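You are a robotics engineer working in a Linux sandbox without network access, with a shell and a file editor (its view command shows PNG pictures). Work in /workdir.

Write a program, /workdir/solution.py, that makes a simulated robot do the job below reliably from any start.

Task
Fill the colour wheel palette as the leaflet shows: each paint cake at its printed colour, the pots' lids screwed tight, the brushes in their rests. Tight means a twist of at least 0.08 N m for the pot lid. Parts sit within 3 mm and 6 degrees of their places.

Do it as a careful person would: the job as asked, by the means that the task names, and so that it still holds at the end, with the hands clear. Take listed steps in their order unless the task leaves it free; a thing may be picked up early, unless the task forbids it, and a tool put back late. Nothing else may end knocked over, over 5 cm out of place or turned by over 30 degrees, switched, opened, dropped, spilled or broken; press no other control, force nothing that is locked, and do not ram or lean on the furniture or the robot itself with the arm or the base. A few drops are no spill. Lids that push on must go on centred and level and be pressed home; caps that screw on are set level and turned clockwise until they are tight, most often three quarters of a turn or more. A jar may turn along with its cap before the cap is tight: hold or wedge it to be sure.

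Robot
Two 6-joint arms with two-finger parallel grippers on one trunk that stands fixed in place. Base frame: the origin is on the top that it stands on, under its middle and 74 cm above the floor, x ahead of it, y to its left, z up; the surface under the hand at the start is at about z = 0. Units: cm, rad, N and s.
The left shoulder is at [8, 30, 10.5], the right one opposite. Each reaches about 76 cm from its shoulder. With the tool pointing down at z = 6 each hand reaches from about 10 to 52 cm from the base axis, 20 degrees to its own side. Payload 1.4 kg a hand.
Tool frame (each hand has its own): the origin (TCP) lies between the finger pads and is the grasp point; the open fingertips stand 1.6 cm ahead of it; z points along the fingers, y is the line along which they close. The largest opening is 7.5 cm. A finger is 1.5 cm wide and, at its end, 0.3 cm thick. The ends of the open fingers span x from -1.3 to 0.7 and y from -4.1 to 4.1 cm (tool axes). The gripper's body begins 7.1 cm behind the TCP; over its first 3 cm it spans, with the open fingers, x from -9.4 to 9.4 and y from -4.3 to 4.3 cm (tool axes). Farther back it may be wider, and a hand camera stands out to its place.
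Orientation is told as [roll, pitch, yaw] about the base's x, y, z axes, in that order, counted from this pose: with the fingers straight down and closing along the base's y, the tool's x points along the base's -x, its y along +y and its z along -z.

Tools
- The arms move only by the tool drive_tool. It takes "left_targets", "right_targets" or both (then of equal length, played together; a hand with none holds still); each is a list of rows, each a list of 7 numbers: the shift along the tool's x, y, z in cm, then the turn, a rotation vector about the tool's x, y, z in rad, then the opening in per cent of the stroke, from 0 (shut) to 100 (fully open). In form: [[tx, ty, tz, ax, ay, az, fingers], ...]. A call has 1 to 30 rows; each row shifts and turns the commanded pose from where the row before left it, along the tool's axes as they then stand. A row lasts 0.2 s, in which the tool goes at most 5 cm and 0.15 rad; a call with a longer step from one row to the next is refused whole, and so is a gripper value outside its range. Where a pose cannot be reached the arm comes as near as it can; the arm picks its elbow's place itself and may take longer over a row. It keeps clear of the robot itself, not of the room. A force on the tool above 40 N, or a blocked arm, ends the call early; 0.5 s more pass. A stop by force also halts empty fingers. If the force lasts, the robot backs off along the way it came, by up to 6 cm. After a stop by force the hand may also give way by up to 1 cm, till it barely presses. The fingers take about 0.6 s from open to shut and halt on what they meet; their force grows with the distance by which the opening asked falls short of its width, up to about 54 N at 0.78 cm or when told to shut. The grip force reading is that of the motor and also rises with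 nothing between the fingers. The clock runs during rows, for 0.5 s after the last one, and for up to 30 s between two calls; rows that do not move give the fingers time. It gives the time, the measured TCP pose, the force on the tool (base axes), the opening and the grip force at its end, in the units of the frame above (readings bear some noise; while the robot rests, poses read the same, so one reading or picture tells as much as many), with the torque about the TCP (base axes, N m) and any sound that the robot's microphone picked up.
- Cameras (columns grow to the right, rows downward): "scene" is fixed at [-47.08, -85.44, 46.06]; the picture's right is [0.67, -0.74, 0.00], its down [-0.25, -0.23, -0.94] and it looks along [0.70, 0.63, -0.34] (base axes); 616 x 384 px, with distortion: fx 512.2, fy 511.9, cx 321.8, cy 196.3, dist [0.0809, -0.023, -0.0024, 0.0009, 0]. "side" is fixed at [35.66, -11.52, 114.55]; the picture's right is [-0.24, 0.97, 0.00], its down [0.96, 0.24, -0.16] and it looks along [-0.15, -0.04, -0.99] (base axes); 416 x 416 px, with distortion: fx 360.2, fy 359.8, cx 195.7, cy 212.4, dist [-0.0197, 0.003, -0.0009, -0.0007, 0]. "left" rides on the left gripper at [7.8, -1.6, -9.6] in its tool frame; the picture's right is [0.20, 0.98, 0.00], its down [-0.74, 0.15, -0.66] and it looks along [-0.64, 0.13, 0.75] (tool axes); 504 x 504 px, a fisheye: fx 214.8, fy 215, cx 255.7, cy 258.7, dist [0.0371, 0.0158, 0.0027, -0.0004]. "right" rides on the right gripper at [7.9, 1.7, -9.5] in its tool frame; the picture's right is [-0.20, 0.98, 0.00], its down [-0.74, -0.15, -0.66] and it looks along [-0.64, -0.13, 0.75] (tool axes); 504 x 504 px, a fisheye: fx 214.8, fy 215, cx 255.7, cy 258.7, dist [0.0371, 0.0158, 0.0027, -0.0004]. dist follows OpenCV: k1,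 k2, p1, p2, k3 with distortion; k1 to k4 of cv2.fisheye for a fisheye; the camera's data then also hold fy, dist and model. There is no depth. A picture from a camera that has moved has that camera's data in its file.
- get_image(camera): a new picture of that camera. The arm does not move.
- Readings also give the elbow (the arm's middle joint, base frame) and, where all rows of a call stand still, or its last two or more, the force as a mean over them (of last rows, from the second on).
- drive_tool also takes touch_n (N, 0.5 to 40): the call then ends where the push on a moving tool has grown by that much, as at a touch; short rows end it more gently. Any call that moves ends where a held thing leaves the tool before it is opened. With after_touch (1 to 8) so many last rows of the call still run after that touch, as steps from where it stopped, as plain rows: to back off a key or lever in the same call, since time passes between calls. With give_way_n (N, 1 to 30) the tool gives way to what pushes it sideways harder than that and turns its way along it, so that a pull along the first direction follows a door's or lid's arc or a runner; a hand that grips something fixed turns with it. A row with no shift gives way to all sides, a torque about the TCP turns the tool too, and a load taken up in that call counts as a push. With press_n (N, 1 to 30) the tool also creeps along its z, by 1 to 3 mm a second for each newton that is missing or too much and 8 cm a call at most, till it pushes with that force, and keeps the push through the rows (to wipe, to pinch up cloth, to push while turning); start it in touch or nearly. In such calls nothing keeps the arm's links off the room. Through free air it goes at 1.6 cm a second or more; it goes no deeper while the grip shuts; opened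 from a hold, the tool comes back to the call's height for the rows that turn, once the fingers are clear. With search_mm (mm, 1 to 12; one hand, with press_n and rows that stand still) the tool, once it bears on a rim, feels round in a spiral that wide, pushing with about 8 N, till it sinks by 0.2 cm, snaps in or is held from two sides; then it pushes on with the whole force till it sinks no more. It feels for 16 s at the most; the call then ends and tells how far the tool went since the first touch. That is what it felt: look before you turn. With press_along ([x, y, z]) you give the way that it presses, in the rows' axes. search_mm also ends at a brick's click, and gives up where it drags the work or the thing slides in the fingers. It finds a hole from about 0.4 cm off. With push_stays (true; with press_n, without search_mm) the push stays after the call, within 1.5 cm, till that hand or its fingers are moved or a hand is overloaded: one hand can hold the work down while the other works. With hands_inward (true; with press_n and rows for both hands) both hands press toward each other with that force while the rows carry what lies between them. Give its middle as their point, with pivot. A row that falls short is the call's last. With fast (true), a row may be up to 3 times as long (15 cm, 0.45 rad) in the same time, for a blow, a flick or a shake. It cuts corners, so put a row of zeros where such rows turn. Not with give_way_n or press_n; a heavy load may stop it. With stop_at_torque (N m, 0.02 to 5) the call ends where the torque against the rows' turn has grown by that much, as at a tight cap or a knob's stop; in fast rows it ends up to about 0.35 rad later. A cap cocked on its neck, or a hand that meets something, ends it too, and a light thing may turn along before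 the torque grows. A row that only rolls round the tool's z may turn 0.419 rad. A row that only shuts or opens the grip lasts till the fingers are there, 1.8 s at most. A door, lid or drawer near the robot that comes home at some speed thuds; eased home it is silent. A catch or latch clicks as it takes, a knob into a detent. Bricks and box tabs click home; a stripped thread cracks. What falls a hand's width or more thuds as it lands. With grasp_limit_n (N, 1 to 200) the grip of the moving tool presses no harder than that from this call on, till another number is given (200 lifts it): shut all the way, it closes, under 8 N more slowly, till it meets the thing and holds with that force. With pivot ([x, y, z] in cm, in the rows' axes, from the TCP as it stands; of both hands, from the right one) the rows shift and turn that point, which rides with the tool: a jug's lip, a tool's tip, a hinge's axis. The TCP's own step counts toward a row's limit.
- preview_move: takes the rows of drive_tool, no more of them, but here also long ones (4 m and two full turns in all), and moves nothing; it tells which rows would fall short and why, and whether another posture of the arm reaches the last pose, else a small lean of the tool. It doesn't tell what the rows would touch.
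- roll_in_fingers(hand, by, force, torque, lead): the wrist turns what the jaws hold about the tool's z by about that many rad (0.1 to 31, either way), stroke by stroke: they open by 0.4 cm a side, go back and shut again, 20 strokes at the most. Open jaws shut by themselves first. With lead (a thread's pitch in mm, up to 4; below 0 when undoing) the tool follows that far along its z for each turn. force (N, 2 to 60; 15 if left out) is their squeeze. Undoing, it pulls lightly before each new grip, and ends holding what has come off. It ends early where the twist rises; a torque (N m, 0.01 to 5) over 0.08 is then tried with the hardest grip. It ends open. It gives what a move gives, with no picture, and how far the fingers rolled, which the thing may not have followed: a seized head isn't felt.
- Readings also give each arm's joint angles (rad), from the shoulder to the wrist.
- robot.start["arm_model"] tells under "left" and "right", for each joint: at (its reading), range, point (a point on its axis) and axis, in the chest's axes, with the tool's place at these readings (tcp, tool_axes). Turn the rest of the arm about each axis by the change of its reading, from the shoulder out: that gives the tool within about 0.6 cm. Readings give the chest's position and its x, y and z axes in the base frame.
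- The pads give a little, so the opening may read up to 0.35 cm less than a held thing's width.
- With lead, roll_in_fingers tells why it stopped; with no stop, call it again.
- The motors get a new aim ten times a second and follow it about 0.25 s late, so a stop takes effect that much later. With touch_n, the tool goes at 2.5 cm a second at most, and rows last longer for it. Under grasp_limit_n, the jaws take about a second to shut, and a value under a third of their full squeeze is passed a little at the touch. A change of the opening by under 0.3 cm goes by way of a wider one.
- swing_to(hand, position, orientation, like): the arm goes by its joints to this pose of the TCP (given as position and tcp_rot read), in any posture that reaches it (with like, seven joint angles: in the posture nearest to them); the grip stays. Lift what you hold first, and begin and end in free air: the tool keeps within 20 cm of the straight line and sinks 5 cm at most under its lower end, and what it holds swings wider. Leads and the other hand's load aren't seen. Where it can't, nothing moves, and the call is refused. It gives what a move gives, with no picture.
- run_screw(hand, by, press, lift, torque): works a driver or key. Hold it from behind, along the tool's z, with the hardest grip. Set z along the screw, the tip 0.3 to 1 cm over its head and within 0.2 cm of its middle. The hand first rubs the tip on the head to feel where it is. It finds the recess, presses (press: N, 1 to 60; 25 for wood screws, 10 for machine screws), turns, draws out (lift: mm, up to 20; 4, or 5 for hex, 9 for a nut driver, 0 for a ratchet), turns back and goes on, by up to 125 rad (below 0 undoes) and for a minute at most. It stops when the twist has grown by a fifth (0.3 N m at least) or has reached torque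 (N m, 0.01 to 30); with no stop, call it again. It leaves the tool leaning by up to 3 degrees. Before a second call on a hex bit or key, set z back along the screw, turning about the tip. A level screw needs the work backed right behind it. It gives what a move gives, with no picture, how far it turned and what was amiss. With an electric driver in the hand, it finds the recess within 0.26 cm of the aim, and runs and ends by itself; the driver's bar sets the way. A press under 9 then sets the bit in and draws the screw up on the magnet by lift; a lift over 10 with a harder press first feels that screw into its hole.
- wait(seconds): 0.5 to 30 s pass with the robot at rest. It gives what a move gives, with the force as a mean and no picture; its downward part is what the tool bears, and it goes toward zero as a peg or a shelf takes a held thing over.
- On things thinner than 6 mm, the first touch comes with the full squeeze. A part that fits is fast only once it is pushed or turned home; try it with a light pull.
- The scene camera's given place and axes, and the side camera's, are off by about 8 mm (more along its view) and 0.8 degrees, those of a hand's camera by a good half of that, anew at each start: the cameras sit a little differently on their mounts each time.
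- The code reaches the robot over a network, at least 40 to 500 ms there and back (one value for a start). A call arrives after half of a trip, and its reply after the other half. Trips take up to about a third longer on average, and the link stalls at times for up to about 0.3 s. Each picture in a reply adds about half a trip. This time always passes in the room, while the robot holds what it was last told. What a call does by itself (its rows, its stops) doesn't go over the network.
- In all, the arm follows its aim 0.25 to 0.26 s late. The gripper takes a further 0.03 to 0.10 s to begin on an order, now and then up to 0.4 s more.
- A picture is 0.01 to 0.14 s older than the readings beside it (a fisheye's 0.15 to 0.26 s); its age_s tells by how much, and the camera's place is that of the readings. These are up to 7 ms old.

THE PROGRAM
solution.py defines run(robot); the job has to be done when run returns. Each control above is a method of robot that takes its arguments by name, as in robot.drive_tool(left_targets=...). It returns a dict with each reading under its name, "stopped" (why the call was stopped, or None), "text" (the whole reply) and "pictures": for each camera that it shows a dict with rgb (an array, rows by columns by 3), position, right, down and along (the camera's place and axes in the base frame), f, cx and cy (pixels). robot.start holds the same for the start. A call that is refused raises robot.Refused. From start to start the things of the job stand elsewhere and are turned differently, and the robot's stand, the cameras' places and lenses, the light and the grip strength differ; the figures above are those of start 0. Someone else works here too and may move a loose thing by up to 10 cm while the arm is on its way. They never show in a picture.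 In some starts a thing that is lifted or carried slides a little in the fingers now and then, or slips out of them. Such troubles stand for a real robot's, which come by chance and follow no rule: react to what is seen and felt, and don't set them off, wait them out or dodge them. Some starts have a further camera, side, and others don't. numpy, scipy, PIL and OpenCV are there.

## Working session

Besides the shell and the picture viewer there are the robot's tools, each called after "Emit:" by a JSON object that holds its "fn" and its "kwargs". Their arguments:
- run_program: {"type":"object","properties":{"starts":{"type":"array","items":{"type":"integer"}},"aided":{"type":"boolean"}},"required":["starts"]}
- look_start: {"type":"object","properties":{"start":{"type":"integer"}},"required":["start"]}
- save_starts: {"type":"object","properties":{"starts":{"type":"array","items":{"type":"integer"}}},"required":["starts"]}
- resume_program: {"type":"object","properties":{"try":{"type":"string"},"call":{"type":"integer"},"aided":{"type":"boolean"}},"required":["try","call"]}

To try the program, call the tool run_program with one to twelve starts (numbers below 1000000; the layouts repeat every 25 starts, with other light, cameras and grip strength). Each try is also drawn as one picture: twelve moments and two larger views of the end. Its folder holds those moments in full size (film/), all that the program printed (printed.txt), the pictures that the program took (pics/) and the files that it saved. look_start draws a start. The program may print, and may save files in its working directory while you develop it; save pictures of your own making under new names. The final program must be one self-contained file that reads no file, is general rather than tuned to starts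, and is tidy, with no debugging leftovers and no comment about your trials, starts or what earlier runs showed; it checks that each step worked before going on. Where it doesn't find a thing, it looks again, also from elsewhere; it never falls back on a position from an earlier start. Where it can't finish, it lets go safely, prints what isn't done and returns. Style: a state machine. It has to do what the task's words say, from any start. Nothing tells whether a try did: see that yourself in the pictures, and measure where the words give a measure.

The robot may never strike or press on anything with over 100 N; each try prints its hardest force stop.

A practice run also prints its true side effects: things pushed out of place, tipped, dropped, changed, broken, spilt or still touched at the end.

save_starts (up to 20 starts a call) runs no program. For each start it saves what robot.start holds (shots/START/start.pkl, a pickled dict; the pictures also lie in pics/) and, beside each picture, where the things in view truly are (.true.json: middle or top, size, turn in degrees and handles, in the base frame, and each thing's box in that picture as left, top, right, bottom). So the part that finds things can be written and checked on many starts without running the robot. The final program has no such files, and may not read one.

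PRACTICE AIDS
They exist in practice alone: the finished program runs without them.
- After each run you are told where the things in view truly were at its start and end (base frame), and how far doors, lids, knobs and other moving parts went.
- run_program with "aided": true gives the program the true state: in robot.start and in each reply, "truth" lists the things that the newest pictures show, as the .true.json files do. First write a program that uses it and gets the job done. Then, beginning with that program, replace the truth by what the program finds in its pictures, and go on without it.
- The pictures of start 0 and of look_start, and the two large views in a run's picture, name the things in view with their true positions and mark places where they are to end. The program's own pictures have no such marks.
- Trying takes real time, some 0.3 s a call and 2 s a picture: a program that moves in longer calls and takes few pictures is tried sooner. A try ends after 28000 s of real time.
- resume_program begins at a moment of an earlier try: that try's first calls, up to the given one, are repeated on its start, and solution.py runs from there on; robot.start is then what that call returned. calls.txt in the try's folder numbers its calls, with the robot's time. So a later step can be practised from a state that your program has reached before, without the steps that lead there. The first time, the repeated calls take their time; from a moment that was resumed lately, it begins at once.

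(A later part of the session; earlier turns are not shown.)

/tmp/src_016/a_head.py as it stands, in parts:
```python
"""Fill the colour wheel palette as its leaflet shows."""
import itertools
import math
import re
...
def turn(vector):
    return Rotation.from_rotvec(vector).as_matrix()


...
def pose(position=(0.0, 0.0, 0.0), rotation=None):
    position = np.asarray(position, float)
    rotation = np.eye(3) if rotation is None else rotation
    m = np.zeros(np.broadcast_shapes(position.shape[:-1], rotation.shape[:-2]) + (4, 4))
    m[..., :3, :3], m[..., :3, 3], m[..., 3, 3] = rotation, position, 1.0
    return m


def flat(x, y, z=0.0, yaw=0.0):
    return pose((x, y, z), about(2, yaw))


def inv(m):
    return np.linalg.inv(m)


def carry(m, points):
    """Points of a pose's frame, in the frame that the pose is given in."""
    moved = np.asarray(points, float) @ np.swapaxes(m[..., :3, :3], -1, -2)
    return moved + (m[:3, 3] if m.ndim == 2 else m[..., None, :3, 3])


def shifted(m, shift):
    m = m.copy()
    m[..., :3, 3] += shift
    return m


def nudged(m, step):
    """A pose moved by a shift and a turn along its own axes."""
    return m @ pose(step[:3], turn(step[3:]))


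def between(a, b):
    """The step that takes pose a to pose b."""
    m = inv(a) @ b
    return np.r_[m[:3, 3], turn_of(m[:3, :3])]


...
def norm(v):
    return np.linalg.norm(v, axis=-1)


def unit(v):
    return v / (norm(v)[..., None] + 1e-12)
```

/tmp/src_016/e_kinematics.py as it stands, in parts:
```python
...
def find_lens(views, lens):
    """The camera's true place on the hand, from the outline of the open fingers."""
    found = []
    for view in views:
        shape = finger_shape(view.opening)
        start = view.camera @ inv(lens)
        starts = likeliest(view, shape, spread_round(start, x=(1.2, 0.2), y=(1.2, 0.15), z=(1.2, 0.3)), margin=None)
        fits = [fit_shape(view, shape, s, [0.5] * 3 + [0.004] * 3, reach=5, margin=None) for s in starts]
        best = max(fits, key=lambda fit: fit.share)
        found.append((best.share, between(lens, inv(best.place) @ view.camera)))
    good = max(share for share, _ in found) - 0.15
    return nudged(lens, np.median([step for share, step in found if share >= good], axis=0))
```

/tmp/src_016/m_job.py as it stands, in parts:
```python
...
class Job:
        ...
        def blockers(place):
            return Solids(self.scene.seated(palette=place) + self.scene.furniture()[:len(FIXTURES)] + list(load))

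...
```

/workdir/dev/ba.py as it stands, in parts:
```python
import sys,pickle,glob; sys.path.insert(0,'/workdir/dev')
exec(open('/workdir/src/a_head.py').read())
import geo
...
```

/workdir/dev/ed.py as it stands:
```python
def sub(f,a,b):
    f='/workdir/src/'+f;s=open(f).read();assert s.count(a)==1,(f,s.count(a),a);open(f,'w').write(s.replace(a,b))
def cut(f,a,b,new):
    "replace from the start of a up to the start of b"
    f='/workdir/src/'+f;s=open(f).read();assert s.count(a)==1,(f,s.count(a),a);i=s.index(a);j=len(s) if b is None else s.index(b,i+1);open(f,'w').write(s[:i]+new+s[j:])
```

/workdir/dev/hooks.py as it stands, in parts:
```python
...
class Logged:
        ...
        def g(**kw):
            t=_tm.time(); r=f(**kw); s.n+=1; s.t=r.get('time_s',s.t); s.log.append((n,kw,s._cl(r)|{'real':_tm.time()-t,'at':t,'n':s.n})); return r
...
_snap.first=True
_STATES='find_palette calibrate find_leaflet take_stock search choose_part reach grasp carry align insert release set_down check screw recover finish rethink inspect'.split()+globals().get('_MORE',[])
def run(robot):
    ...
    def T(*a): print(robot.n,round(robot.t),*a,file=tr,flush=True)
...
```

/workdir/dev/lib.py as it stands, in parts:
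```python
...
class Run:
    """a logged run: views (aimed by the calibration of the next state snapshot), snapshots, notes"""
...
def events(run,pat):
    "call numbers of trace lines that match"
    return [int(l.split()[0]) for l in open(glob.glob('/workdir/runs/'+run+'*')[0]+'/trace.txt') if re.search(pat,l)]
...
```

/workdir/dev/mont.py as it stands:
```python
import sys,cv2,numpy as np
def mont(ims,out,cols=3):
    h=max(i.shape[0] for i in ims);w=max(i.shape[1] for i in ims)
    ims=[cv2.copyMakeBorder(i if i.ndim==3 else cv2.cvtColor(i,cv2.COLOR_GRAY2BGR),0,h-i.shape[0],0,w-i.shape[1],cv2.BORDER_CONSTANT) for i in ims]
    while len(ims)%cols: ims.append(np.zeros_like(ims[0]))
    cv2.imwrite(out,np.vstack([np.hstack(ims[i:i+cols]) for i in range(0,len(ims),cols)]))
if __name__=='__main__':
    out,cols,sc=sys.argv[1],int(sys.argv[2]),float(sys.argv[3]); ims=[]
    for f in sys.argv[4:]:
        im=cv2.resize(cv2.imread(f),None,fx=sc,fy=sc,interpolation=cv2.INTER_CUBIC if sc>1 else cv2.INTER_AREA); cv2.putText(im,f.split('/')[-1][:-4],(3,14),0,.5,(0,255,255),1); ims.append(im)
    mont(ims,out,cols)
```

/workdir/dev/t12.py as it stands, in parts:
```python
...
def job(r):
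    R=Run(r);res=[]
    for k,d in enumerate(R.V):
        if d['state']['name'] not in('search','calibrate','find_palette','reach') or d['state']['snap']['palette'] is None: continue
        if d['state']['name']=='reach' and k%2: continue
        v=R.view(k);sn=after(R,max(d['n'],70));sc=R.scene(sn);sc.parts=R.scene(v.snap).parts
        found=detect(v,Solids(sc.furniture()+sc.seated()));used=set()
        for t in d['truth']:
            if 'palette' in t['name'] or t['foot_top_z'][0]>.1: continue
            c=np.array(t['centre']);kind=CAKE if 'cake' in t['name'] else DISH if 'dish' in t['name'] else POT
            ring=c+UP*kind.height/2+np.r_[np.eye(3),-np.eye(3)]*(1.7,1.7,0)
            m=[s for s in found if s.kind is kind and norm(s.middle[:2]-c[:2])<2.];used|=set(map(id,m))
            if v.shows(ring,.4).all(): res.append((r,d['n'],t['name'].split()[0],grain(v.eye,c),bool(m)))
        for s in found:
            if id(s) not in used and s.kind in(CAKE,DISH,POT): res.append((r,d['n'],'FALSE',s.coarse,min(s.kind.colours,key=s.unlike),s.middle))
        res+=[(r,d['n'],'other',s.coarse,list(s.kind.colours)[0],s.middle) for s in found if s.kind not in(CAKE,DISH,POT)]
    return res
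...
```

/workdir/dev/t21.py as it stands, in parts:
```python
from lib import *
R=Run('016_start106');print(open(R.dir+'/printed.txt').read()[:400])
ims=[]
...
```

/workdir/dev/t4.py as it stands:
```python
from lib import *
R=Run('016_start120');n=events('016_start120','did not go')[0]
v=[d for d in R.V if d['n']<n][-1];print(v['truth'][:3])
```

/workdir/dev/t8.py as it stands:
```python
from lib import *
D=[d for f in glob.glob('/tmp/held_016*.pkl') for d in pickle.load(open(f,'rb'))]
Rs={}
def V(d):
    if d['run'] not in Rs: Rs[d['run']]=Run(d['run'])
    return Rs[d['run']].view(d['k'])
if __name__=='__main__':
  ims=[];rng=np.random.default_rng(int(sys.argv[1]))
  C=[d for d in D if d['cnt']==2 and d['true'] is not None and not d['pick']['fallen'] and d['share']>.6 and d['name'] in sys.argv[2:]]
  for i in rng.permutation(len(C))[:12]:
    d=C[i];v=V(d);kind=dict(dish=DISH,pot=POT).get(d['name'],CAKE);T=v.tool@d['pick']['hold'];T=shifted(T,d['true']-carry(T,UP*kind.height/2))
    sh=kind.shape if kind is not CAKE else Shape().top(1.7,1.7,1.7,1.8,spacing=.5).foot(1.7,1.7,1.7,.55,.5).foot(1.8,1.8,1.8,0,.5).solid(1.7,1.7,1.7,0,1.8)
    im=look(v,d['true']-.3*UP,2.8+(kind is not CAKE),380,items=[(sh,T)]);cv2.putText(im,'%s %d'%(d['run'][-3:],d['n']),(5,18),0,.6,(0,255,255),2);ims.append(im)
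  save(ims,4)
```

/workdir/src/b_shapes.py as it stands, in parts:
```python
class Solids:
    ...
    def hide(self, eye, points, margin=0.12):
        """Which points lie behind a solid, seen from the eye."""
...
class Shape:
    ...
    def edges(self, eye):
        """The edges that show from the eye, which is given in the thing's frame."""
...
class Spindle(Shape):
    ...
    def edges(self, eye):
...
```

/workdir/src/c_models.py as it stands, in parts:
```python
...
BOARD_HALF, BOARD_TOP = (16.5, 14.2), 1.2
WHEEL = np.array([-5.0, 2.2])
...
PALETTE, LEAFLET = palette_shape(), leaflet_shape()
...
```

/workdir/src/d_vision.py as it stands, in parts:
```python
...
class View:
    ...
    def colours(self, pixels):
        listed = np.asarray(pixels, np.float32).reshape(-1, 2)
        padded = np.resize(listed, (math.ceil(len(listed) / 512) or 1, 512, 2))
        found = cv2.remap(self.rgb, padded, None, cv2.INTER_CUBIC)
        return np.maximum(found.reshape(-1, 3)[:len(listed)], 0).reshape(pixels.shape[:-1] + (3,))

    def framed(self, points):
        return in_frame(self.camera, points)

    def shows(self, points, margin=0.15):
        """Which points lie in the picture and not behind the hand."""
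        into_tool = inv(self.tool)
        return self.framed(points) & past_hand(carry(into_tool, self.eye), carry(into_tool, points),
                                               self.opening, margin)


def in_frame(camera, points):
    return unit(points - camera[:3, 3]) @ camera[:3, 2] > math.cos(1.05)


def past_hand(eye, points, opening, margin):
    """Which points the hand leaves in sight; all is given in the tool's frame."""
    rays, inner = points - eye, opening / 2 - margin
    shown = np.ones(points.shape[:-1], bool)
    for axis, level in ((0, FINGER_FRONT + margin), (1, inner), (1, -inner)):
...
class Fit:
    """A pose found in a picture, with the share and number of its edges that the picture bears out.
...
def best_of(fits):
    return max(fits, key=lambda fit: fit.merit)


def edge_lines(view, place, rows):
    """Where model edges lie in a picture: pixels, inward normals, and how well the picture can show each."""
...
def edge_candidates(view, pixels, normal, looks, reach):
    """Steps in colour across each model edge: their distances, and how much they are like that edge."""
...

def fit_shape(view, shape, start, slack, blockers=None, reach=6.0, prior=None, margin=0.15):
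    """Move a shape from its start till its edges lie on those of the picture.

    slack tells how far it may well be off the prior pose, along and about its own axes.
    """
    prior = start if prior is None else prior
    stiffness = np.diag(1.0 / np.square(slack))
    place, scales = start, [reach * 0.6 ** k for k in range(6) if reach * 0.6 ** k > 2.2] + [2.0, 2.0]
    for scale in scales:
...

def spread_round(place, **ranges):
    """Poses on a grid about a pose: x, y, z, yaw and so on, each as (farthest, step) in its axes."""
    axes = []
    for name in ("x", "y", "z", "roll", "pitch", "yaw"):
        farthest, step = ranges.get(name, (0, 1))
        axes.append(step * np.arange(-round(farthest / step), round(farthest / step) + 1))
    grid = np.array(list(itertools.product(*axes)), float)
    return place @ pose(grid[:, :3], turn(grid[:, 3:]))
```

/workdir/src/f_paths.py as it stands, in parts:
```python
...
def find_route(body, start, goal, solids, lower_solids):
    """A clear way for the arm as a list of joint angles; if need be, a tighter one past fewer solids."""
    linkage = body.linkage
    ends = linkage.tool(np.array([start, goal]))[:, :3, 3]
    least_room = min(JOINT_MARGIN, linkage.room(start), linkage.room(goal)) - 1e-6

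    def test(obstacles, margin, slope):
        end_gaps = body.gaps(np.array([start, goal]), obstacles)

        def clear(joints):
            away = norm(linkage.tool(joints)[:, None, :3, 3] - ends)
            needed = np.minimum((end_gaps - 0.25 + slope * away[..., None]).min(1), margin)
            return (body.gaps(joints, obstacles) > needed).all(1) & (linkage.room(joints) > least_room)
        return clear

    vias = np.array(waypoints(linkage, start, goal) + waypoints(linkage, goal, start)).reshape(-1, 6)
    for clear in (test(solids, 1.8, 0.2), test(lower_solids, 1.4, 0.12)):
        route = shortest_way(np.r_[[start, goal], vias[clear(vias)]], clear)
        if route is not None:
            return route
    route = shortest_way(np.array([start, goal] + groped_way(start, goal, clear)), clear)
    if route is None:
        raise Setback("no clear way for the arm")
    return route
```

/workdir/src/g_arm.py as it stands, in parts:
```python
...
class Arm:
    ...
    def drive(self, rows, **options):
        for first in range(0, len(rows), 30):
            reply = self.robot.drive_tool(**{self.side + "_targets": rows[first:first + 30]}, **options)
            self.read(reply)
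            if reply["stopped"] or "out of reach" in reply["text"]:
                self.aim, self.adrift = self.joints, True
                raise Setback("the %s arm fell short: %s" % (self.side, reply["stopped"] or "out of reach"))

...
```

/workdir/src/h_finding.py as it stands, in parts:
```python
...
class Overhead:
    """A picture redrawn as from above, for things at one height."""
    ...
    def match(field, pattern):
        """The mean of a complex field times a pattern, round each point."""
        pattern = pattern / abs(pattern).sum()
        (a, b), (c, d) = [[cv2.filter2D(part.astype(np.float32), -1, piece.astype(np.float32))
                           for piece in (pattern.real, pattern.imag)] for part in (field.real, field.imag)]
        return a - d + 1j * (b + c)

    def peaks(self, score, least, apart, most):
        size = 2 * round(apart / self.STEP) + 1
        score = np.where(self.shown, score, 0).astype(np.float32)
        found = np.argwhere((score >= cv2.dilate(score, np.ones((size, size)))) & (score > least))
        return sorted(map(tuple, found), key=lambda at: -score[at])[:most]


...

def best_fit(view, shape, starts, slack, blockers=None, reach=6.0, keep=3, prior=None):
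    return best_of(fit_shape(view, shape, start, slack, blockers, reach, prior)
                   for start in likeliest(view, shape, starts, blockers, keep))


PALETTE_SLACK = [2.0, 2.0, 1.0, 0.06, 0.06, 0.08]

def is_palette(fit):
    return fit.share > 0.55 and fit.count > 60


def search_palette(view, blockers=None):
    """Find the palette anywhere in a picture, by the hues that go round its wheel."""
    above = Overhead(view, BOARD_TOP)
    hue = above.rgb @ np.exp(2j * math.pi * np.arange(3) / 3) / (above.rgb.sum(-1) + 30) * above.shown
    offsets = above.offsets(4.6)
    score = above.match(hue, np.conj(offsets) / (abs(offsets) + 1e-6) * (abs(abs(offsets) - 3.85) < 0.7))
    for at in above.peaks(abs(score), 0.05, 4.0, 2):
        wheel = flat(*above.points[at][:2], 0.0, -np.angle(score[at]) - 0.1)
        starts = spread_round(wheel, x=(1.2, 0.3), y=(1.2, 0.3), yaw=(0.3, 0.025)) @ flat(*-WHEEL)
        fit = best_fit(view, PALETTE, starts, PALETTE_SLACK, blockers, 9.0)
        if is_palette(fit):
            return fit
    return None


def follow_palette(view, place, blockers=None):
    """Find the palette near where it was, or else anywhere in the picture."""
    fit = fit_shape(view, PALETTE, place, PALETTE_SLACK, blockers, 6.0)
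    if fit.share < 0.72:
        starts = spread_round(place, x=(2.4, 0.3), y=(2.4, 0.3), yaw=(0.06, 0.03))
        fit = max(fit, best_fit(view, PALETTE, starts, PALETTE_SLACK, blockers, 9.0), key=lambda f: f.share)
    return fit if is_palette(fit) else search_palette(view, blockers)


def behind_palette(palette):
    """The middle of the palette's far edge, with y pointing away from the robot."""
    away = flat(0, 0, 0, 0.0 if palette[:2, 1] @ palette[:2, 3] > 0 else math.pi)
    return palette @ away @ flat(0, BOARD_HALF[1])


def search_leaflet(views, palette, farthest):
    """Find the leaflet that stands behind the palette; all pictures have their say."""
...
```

View /workdir/v/a.png

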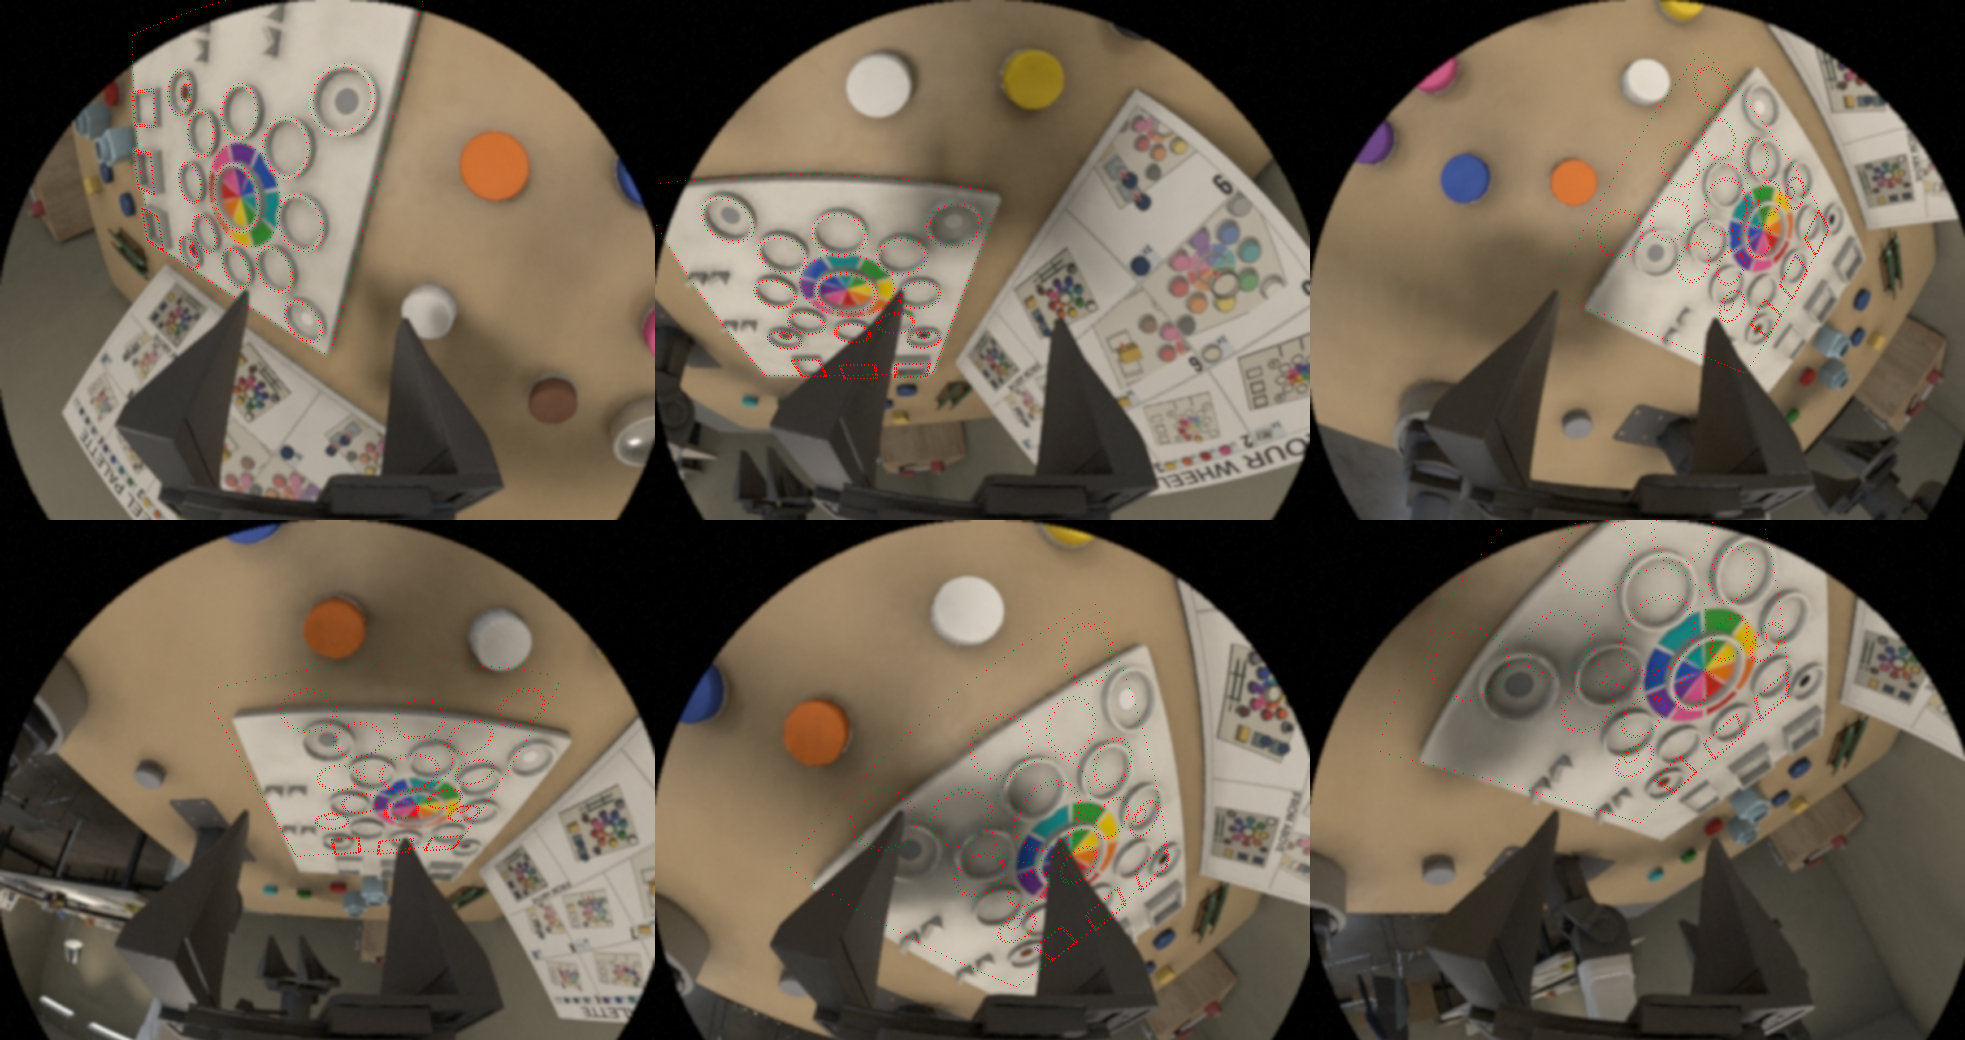

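```bash
cd /workdir/dev && grep "!!" ../runs/016_start120/trace.txt | grep -n "out of reach" | head -4 | cut -c1-120; cat > t22.py <<'E'
from lib import *
R=Run('016_start120');ns=events('016_start120','fell short: out of reach');print(ns)
for n in ns[:3]:
    nm,kw,r=R.calls[n];st=[s for s in R.states if s['n']<n][-1];print(n,st['name'],len(list(kw.values())[0]),r['right_joint angles'],r['right_position'],r['text'][r['text'].find('out of reach')-150:][:400].replace('\n',' | '))
for run in ('102','111','119'):
    R=Run('016_start'+run)
    for n in events('016_start'+run,'no clear way'):
        st=[s for s in R.states if s['n']<=n and s['name']!='recover'];st=[s for s in st if s['name'] in('calibrate','search','reach','carry','find_leaflet','inspect')][-1]
        print(run,n,st['name'],st['n'],{k:a['joints'] for k,a in st['snap']['arms'].items()},st['snap']['arm'])
E
python t22.py
```

```text
1:82 201    !! Setback('the left arm fell short: out of reach')
41:923 1288    !! Setback('the right arm fell short: out of reach')
42:929 1294    !! Setback('the right arm fell short: out of reach')
43:935 1301    !! Setback('the right arm fell short: out of reach')
[82, 923, 929, 935, 941, 947, 953, 961, 967, 973, 979, 985, 991, 997, 1003]
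82 search 30 [-1.014, -0.222, 0.0, 1.976, 1.4, 1.576, -0.012] [14.71, -44.22, 13.71] opening: 7.49 | left_gripper_force: 0.1 | left_joint angles: [2.004, -0.557, 0.0, 1.646, -0.236, 1.531, 0.941] | left_elbow: [11.0, 40.78, 32.92] | left hand out of reach, approached as far as the arm can: row 30 (row 30: the arm would meet the robot's body; short by 0.9 cm and 0.052 rad) | right_position: [14.71, -44.22, 13.71] | right_tcp_rot: [-0.005, 0.014, -1.002] | right_wrist_force: [1.4, -0.3, -0.2] | rig
923 grasp 6 [1.445, 0.709, 0.0, 1.115, 0.988, 1.332, -0.871] [11.57, 19.29, 6.21] ing: 4.72 | right_gripper_force: 0.0 | right_joint angles: [1.445, 0.709, 0.0, 1.115, 0.988, 1.332, -0.871] | right_elbow: [8.42, -11.02, 30.52] | right hand out of reach, approached as far as the arm can: row 2 (row 2: the arm would meet the robot's body; short by 0.4 cm and 0.0 rad) | right joints allow a turn about the tool's z of: [0.0, -0.698] | chest position: [0.0, 0.01, 10.5] | chest axes: [[1.0, 0.0, 0
929 grasp 6 [1.443, 0.73, 0.0, 1.147, 0.955, 1.333, -0.869] [11.61, 19.2, 4.46] ening: 4.72 | right_gripper_force: 0.1 | right_joint angles: [1.443, 0.73, 0.0, 1.147, 0.955, 1.333, -0.869] | right_elbow: [8.5, -10.58, 30.21] | right hand out of reach, approached as far as the arm can: row 5 (row 5: the arm would meet the robot's body; short by 1.3 cm and 0.0 rad) | right joints allow a turn about the tool's z of: [0.0, -0.349] | chest position: [0.0, 0.01, 10.5] | chest axes: [[1.0, 0.0, 0
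102 98 search 98 {'right': array([-0.995, -0.218,  1.96 ,  1.404,  0.001, -0.001]), 'left': array([ 2.195, -0.215,  1.922,  1.289, -0.152,  0.362])} left
102 444 reach 444 {'right': array([ 0.677, -0.422,  2.426,  0.631, -0.038, -0.114]), 'left': array([-0.206, -0.227,  1.969,  1.397,  0.   ,  0.004])} right
102 445 reach 445 {'right': array([ 0.677, -0.438,  2.358,  0.713, -0.038, -0.116]), 'left': array([-0.206, -0.227,  1.969,  1.397,  0.   ,  0.004])} right
111 59 search 59 {'right': array([ 0.488, -0.222,  2.199,  1.406, -0.199,  0.317]), 'left': array([ 0.103, -0.216,  1.972,  1.397, -0.004,  0.011])} right
119 85 search 85 {'right': array([-0.883,  0.45 ,  1.429,  1.385, -0.232,  0.886]), 'left': array([ 0.996, -0.22 ,  1.967,  1.399,  0.002, -0.001])} right
```

```bash
cd /workdir/dev && ls -la /tmp/held_016* && cat mkheld.py t11.py
```

```text
-rw-r--r-- 1 agent agent 783203 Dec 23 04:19 /tmp/held_016_100.pkl
-rw-r--r-- 1 agent agent 770663 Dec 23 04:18 /tmp/held_016_107.pkl
"data set: every align view with the true pose of the held part in the camera's frame"
from lib import *
def refine_pal(R):
    "true palette pose, refined by where the cakes end"
    last={}
    for d in R.V:
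        for t in d['truth']: last[t['name']]=t
    P=truepal(list(last.values()));A=[];B=[]
    for n,w in WELLS.items():
        t=last.get(n+' paint cake')
        if t and norm(carry(P,[*w,0])[:2]-t['centre'][:2])<.4 and t['centre'][2]<2.2: A.append(w);B.append(t['centre'][:2])
    return P
out=[]
for r in sys.argv[2:]:
    R=Run(sys.argv[1]+'_start'+r);pick=None
    for i,(s,nx) in enumerate(zip(R.states,R.states[1:])):
        sn=s['snap']
        if s['name']=='reach': hv=[k for k,d in enumerate(R.V) if d['state'] is s]
        if s['name']=='grasp' and nx['name']=='carry':
            a=nx['snap']['arms'][sn['arm']];pick=dict(hold=a['hold'],fallen=sn['spot']['fallen'],n=s['n'],hover=hv[-1],source=sn['move']['source'],grip=sn['move']['grip'],way=sn['move']['way']);cnt=0
        if s['name']=='insert' and pick: cnt+=100
        if s['name']=='align':
            for k,d in enumerate(R.V):
                if d['state'] is not s: continue
                v=R.view(k);sc=R.scene(sn);p=sc.parts[sn['part']];cnt+=1
                B=Solids(sc.seated()+FIXTURES+p.kind.shape.solids_at(v.tool@v.hold));f=fit_shape(v,PALETTE,sc.palette,PALETTE_SLACK,B,6.)
                P=truepal(d['truth']);t=truepart(d['truth'],p.name,v.tool[:3,3])
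                true=None if P is None or t is None else carry(f.place@inv(P),t['centre'])
                out.append(dict(run=R.dir.split('/')[-1],k=k,n=d['n'],name=p.name,side=v.side,cnt=cnt,pick=pick,tool=v.tool,camera=v.camera,pal=f.place,share=f.share,count=f.count,true=true,t=t,hold=v.hold,seat=p.seat))
pickle.dump(out,open('/tmp/held_%s_%s.pkl'%(sys.argv[1],sys.argv[2]),'wb'));print(len(out))
from t8 import *
out=[o for o in pickle.load(open('/tmp/t10.pkl','rb')) if o[2] in sys.argv[1:]];out.sort(key=lambda o:-norm(o[-1][0,:3]));ims=[];seen=set()
for o in out:
    if (o[0],o[1]//25) in seen: continue
    seen.add((o[0],o[1]//25))
    d=next(d for d in D if d['run'][-3:]==o[0] and d['n']==o[1]);v=V(d);kind=dict(dish=DISH,pot=POT).get(d['name'],CAKE);T=v.tool@d['pick']['hold']
    g=best_fit(v,kind.shape,spread_round(T,x=(.9,.12),z=(.6,.2)),(.25,.05,.25,.004,.02,.004),None,2.5,5,T)
    rows=kind.shape.edges(carry(inv(g.place),v.eye));rows=rows[v.shows(carry(g.place,rows[:,0]))]
    im=look(v,d['true']-.3*UP,2.6+(kind is not CAKE),380,items=[(rows[:,0],g.place)]);cv2.putText(im,'%s %d'%(d['run'][-3:],d['n']),(5,18),0,.6,(0,255,255),2);ims.append(im)
    print(o[:3],'pitch %d pal %.2f'%(o[3],o[4]),o[-1][0].round(2),'tilt',d['t']['tilt'],between(T,g.place)[:3].round(2))
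    if len(ims)==8: break
save(ims,4)
```

```bash
cd /workdir/dev && cat > e1.py <<'E'
from ed import *
cut('d_vision.py','def fit_shape(view, shape','def spread_round(','''def edge_evidence(view, shape, place, blockers, reach, margin):
    """For each edge in sight: how its pixel moves with the pose, its weight, and the steps in colour near it."""
    rows = shape.edges(carry(inv(place), view.eye))
    points = carry(place, rows[:, 0])
    shown = view.shows(points, margin)
    if blockers is not None:
        shown &= ~blockers.hide(view.eye, points)
    if shown.sum() < 10:
        return None
    rows, points = rows[shown], points[shown]
    pixels, normal, weight = edge_lines(view, place, rows)
    slope = np.stack([((view.pixels(points + 0.01 * axis) - pixels) * normal).sum(1) / 0.01
                      for axis in place[:3, :3].T], 1)
    return (np.c_[slope, np.cross(rows[:, 0], slope)], weight,
            *edge_candidates(view, pixels, normal, rows[:, 3], math.ceil(reach)))


def fit_shape(views, shape, start, slack, blockers=None, reach=6.0, prior=None, margin=0.15):
    """Move a shape from its start till its edges lie on those of one or more pictures.

    slack tells how far it may well be off the prior pose, along and about its own axes.
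    """
    prior = start if prior is None else prior
    stiffness = np.diag(1.0 / np.square(slack))
    place, scales = start, [reach * 0.6 ** k for k in range(6) if reach * 0.6 ** k > 2.2] + [2.0, 2.0]
    for scale in scales:
        evidence = [edge_evidence(view, shape, place, blockers, scale, margin) for view in np.atleast_1d(views)]
        if not any(evidence):
            return Fit(start)
        jacobian, weight, distance, strength = map(np.concatenate, zip(*filter(None, evidence)))
        astray, step = between(prior, place), np.zeros(6)
        for width in scale * np.array([0.7, 0.55, 0.45, 0.4]):
            left = distance - (jacobian @ step)[:, None]
            liking = strength * np.exp(-0.5 * (left / width) ** 2)
            best = liking.argmax(1), np.arange(len(left))
            left, liking = left.T[best], liking.T[best]
            weighted = jacobian.T * liking * weight / width ** 2
            hessian = weighted @ jacobian + stiffness
            step += np.linalg.solve(hessian, weighted @ left - stiffness @ (astray + step))
        place = nudged(place, step)
    good = weight @ ((abs(left) < 0.9) & (liking > 0.05))
    unlikely = np.square(between(prior, place) / slack).sum()
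    return Fit(place, good / (weight.sum() + 1e-6), good, (weight @ liking - 0.3 * unlikely) / (weight.sum() + 5))


def edge_steps(view, shape, starts, blockers=None, margin=0.15):
    """For many like poses: the step in colour across each edge, how well it shows, and its pixel."""
    middle = starts[len(starts) // 2]
    rows = shape.edges(carry(inv(middle), view.eye))
    if blockers is not None:
        rows = rows[~blockers.hide(view.eye, carry(middle, rows[:, 0]))]
    rows = rows[::max(1, len(rows) // 200)]
    pixels, normal, weight = edge_lines(view, starts, rows)
    inside, outside = view.colours(pixels + 1.3 * normal), view.colours(pixels - 1.3 * normal)
    change = (inside - outside) / ((inside + outside).mean(-1, keepdims=True) / 2 + 20)
    step = np.clip(np.where(rows[:, 3, 1], norm(change) / 2, change.mean(-1)) / 0.15, -0.5, 1)
    return step, weight * view.shows(carry(starts, rows[:, 0]), margin), pixels


def likeliest(views, shape, starts, blockers=None, keep=3, margin=0.15):
    """Of many like poses, those few that lay a shape's edges on the strongest steps in colour."""
    steps = [edge_steps(view, shape, starts, blockers, margin) for view in np.atleast_1d(views)]
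    step, shown, pixels = [np.concatenate(part, 1) for part in zip(*steps)]
    score = (step * shown).sum(1) / (shown.sum(1) + 0.2 * shown.shape[1] + 1)
    chosen = []
    for k in np.argsort(-score):
        if all(norm(pixels[k] - pixels[j]).sum() > 3 * shown.shape[1] for j in chosen):
            chosen.append(k)
            if len(chosen) == keep:
                break
    return starts[chosen]


def best_fit(views, shape, starts, slack, blockers=None, reach=6.0, keep=3, prior=None, margin=0.15):
    return best_of(fit_shape(views, shape, start, slack, blockers, reach, prior, margin)
                   for start in likeliest(views, shape, starts, blockers, keep, margin))


''')
cut('d_vision.py','    def framed(self, points):','def in_frame(','''    def shows(self, points, margin=0.15):
        """Which points lie in the picture and, unless no margin is given, not behind the hand."""
        framed, into_tool = in_frame(self.camera, points), inv(self.tool)
        if margin is None:
            return framed
        return framed & past_hand(carry(into_tool, self.eye), carry(into_tool, points), self.opening, margin)

    def moved(self, change):
        """The same picture, with the camera's pose corrected."""
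        view = copy.copy(self)
        view.tool, view.camera = change @ self.tool, change @ self.camera
        return view


''')
sub('a_head.py','import itertools\n','import copy\nimport itertools\n')
cut('h_finding.py','def best_fit(view','PALETTE_SLACK =','')
cut('h_finding.py','def search_palette(','def behind_palette(','''def search_palette(view, blockers=None):
    """Find the palette anywhere in a picture, by the hues that go round its wheel; the camera may lean."""
    above = Overhead(view, BOARD_TOP)
    hue = above.rgb @ np.exp(2j * math.pi * np.arange(3) / 3) / (above.rgb.sum(-1) + 30) * above.shown
    offsets = above.offsets(4.6)
    score = above.match(hue, np.conj(offsets) / (abs(offsets) + 1e-6) * (abs(abs(offsets) - 3.85) < 0.7))
    for at in above.peaks(abs(score), 0.05, 4.0, 2):
        wheel, fits = flat(*above.points[at], -np.angle(score[at]) - 0.1), []
        for leans, depths in (({}, (0.0,)), (dict(roll=(0.08, 0.08), pitch=(0.08, 0.08)), (0.1, -0.1, 0.0, 0.2, -0.2))):
            for depth in depths:
                middle = shifted(wheel, depth * (wheel[:3, 3] - view.eye))
                starts = spread_round(middle, x=(0.9, 0.45), y=(0.9, 0.45), yaw=(0.28, 0.04), **leans)
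                fits.append(best_fit(view, PALETTE, starts @ flat(*-WHEEL, -BOARD_TOP), PALETTE_SLACK, blockers, 9.0))
                if is_palette(fits[-1]) and fits[-1].share > 0.7:
                    return fits[-1]
        if is_palette(best_of(fits)):
            return best_of(fits)
    return None


def follow_palette(view, place, blockers=None):
    """Find the palette near where it was, or else anywhere in the picture."""
    fit = fit_shape(view, PALETTE, place, PALETTE_SLACK, blockers, 6.0)
    if fit.share < 0.72:
        starts = spread_round(place, x=(2.4, 0.3), y=(2.4, 0.3), yaw=(0.06, 0.03))
        fit = best_of([fit, best_fit(view, PALETTE, starts, PALETTE_SLACK, blockers, 9.0)])
    stayed = norm(between(place, fit.place) * (1, 1, 1, 15, 15, 15)) < 0.6 and fit.share > 0.42 and fit.count > 45
    return fit if is_palette(fit) or stayed else search_palette(view, blockers)


''')
sub('e_kinematics.py','''        starts = likeliest(view, shape, spread_round(start, x=(1.2, 0.2), y=(1.2, 0.15), z=(1.2, 0.3)), margin=None)
        fits = [fit_shape(view, shape, s, [0.5] * 3 + [0.004] * 3, reach=5, margin=None) for s in starts]
        best = max(fits, key=lambda fit: fit.share)
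''','''        starts = spread_round(start, x=(1.2, 0.2), y=(1.2, 0.15), z=(1.2, 0.3))
        best = best_fit(view, shape, starts, [0.5] * 3 + [0.004] * 3, reach=5.0, margin=None)
''')
E
python e1.py && grep -n "framed" ../src/*.py; cat > t23.py <<'E'
from lib import *
from multiprocessing import Pool
def one(name):
    R=Run(name);rng=np.random.default_rng(1);out=[]
    for k,d in enumerate(R.V[:13]):
        if d['state']['name'] not in('calibrate','find_palette'): continue
        v=R.view(k);P=R.states[-1]['snap']['palette'] if 0 else next((s['snap']['palette'] for s in R.states if s['name']=='take_stock'),R.states[-1]['snap']['palette'])
        if name.endswith('106'): w=v;P0=None
        else:
            f=follow_palette(v,P)
            if f is None: out.append('N');continue
            P0=f.place;a=unit(rng.normal(size=3))*.11;piv=pose(v.eye+unit(rng.normal(size=3))*15)
            w=v.moved(piv@pose(rotation=turn(a))@inv(piv))
        t=time.time();g=search_palette(w)
        out.append('-' if g is None else '%.2f/%.0f'%(g.share,time.time()-t)+('' if P0 is None or norm(between(inv(v.camera)@P0,inv(w.camera)@g.place)[:3])<.3 else 'BAD'))
    print(name,*out,flush=True)
if __name__=='__main__':
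    with Pool(2) as P: P.map(one,['016_start%d'%k for k in (106,100,102,104,105,119)],1)
E
time python t23.py
```

```text
../src/d_vision.py:38:        framed, into_tool = in_frame(self.camera, points), inv(self.tool)
../src/d_vision.py:40:            return framed
../src/d_vision.py:41:        return framed & past_hand(carry(into_tool, self.eye), carry(into_tool, points), self.opening, margin)
016_start100 0.86/1 0.87/0 0.91/0 0.96/0 0.94/0 0.94/0 0.93/0 0.83/0 0.80/1 0.80/0 0.84/0 0.92/0
016_start102 0.81/1 0.86/0 0.90/0 0.94/0 0.83/0 0.81/0 0.85/0 0.89/0 0.74/1 0.78/0 0.83/0
016_start104 0.78/0 0.83/0 0.84/0 0.89/0 0.90/0 0.81/0 0.95/0 0.94/0 0.88/1 0.80/0 0.85/0
016_start105 0.72/1 0.75/0 0.75/0 0.82/0 0.82/0 0.79/0 0.84/0 0.76/0 0.70/3 0.76/0 0.70/1
016_start106 0.83/0 0.79/0 0.85/0 0.88/0 0.86/0 0.82/0 0.68/3 0.65/3 0.66/3 0.62/3 0.66/3 0.72/3 0.70/3
016_start119 0.81/1 0.86/0 0.87/0 0.85/0 0.92/0 0.85/0 0.70/0 0.75/0 0.75/1 0.78/0 0.77/0
real	0m24.643s
user	0m43.514s
sys	0m2.156s
```

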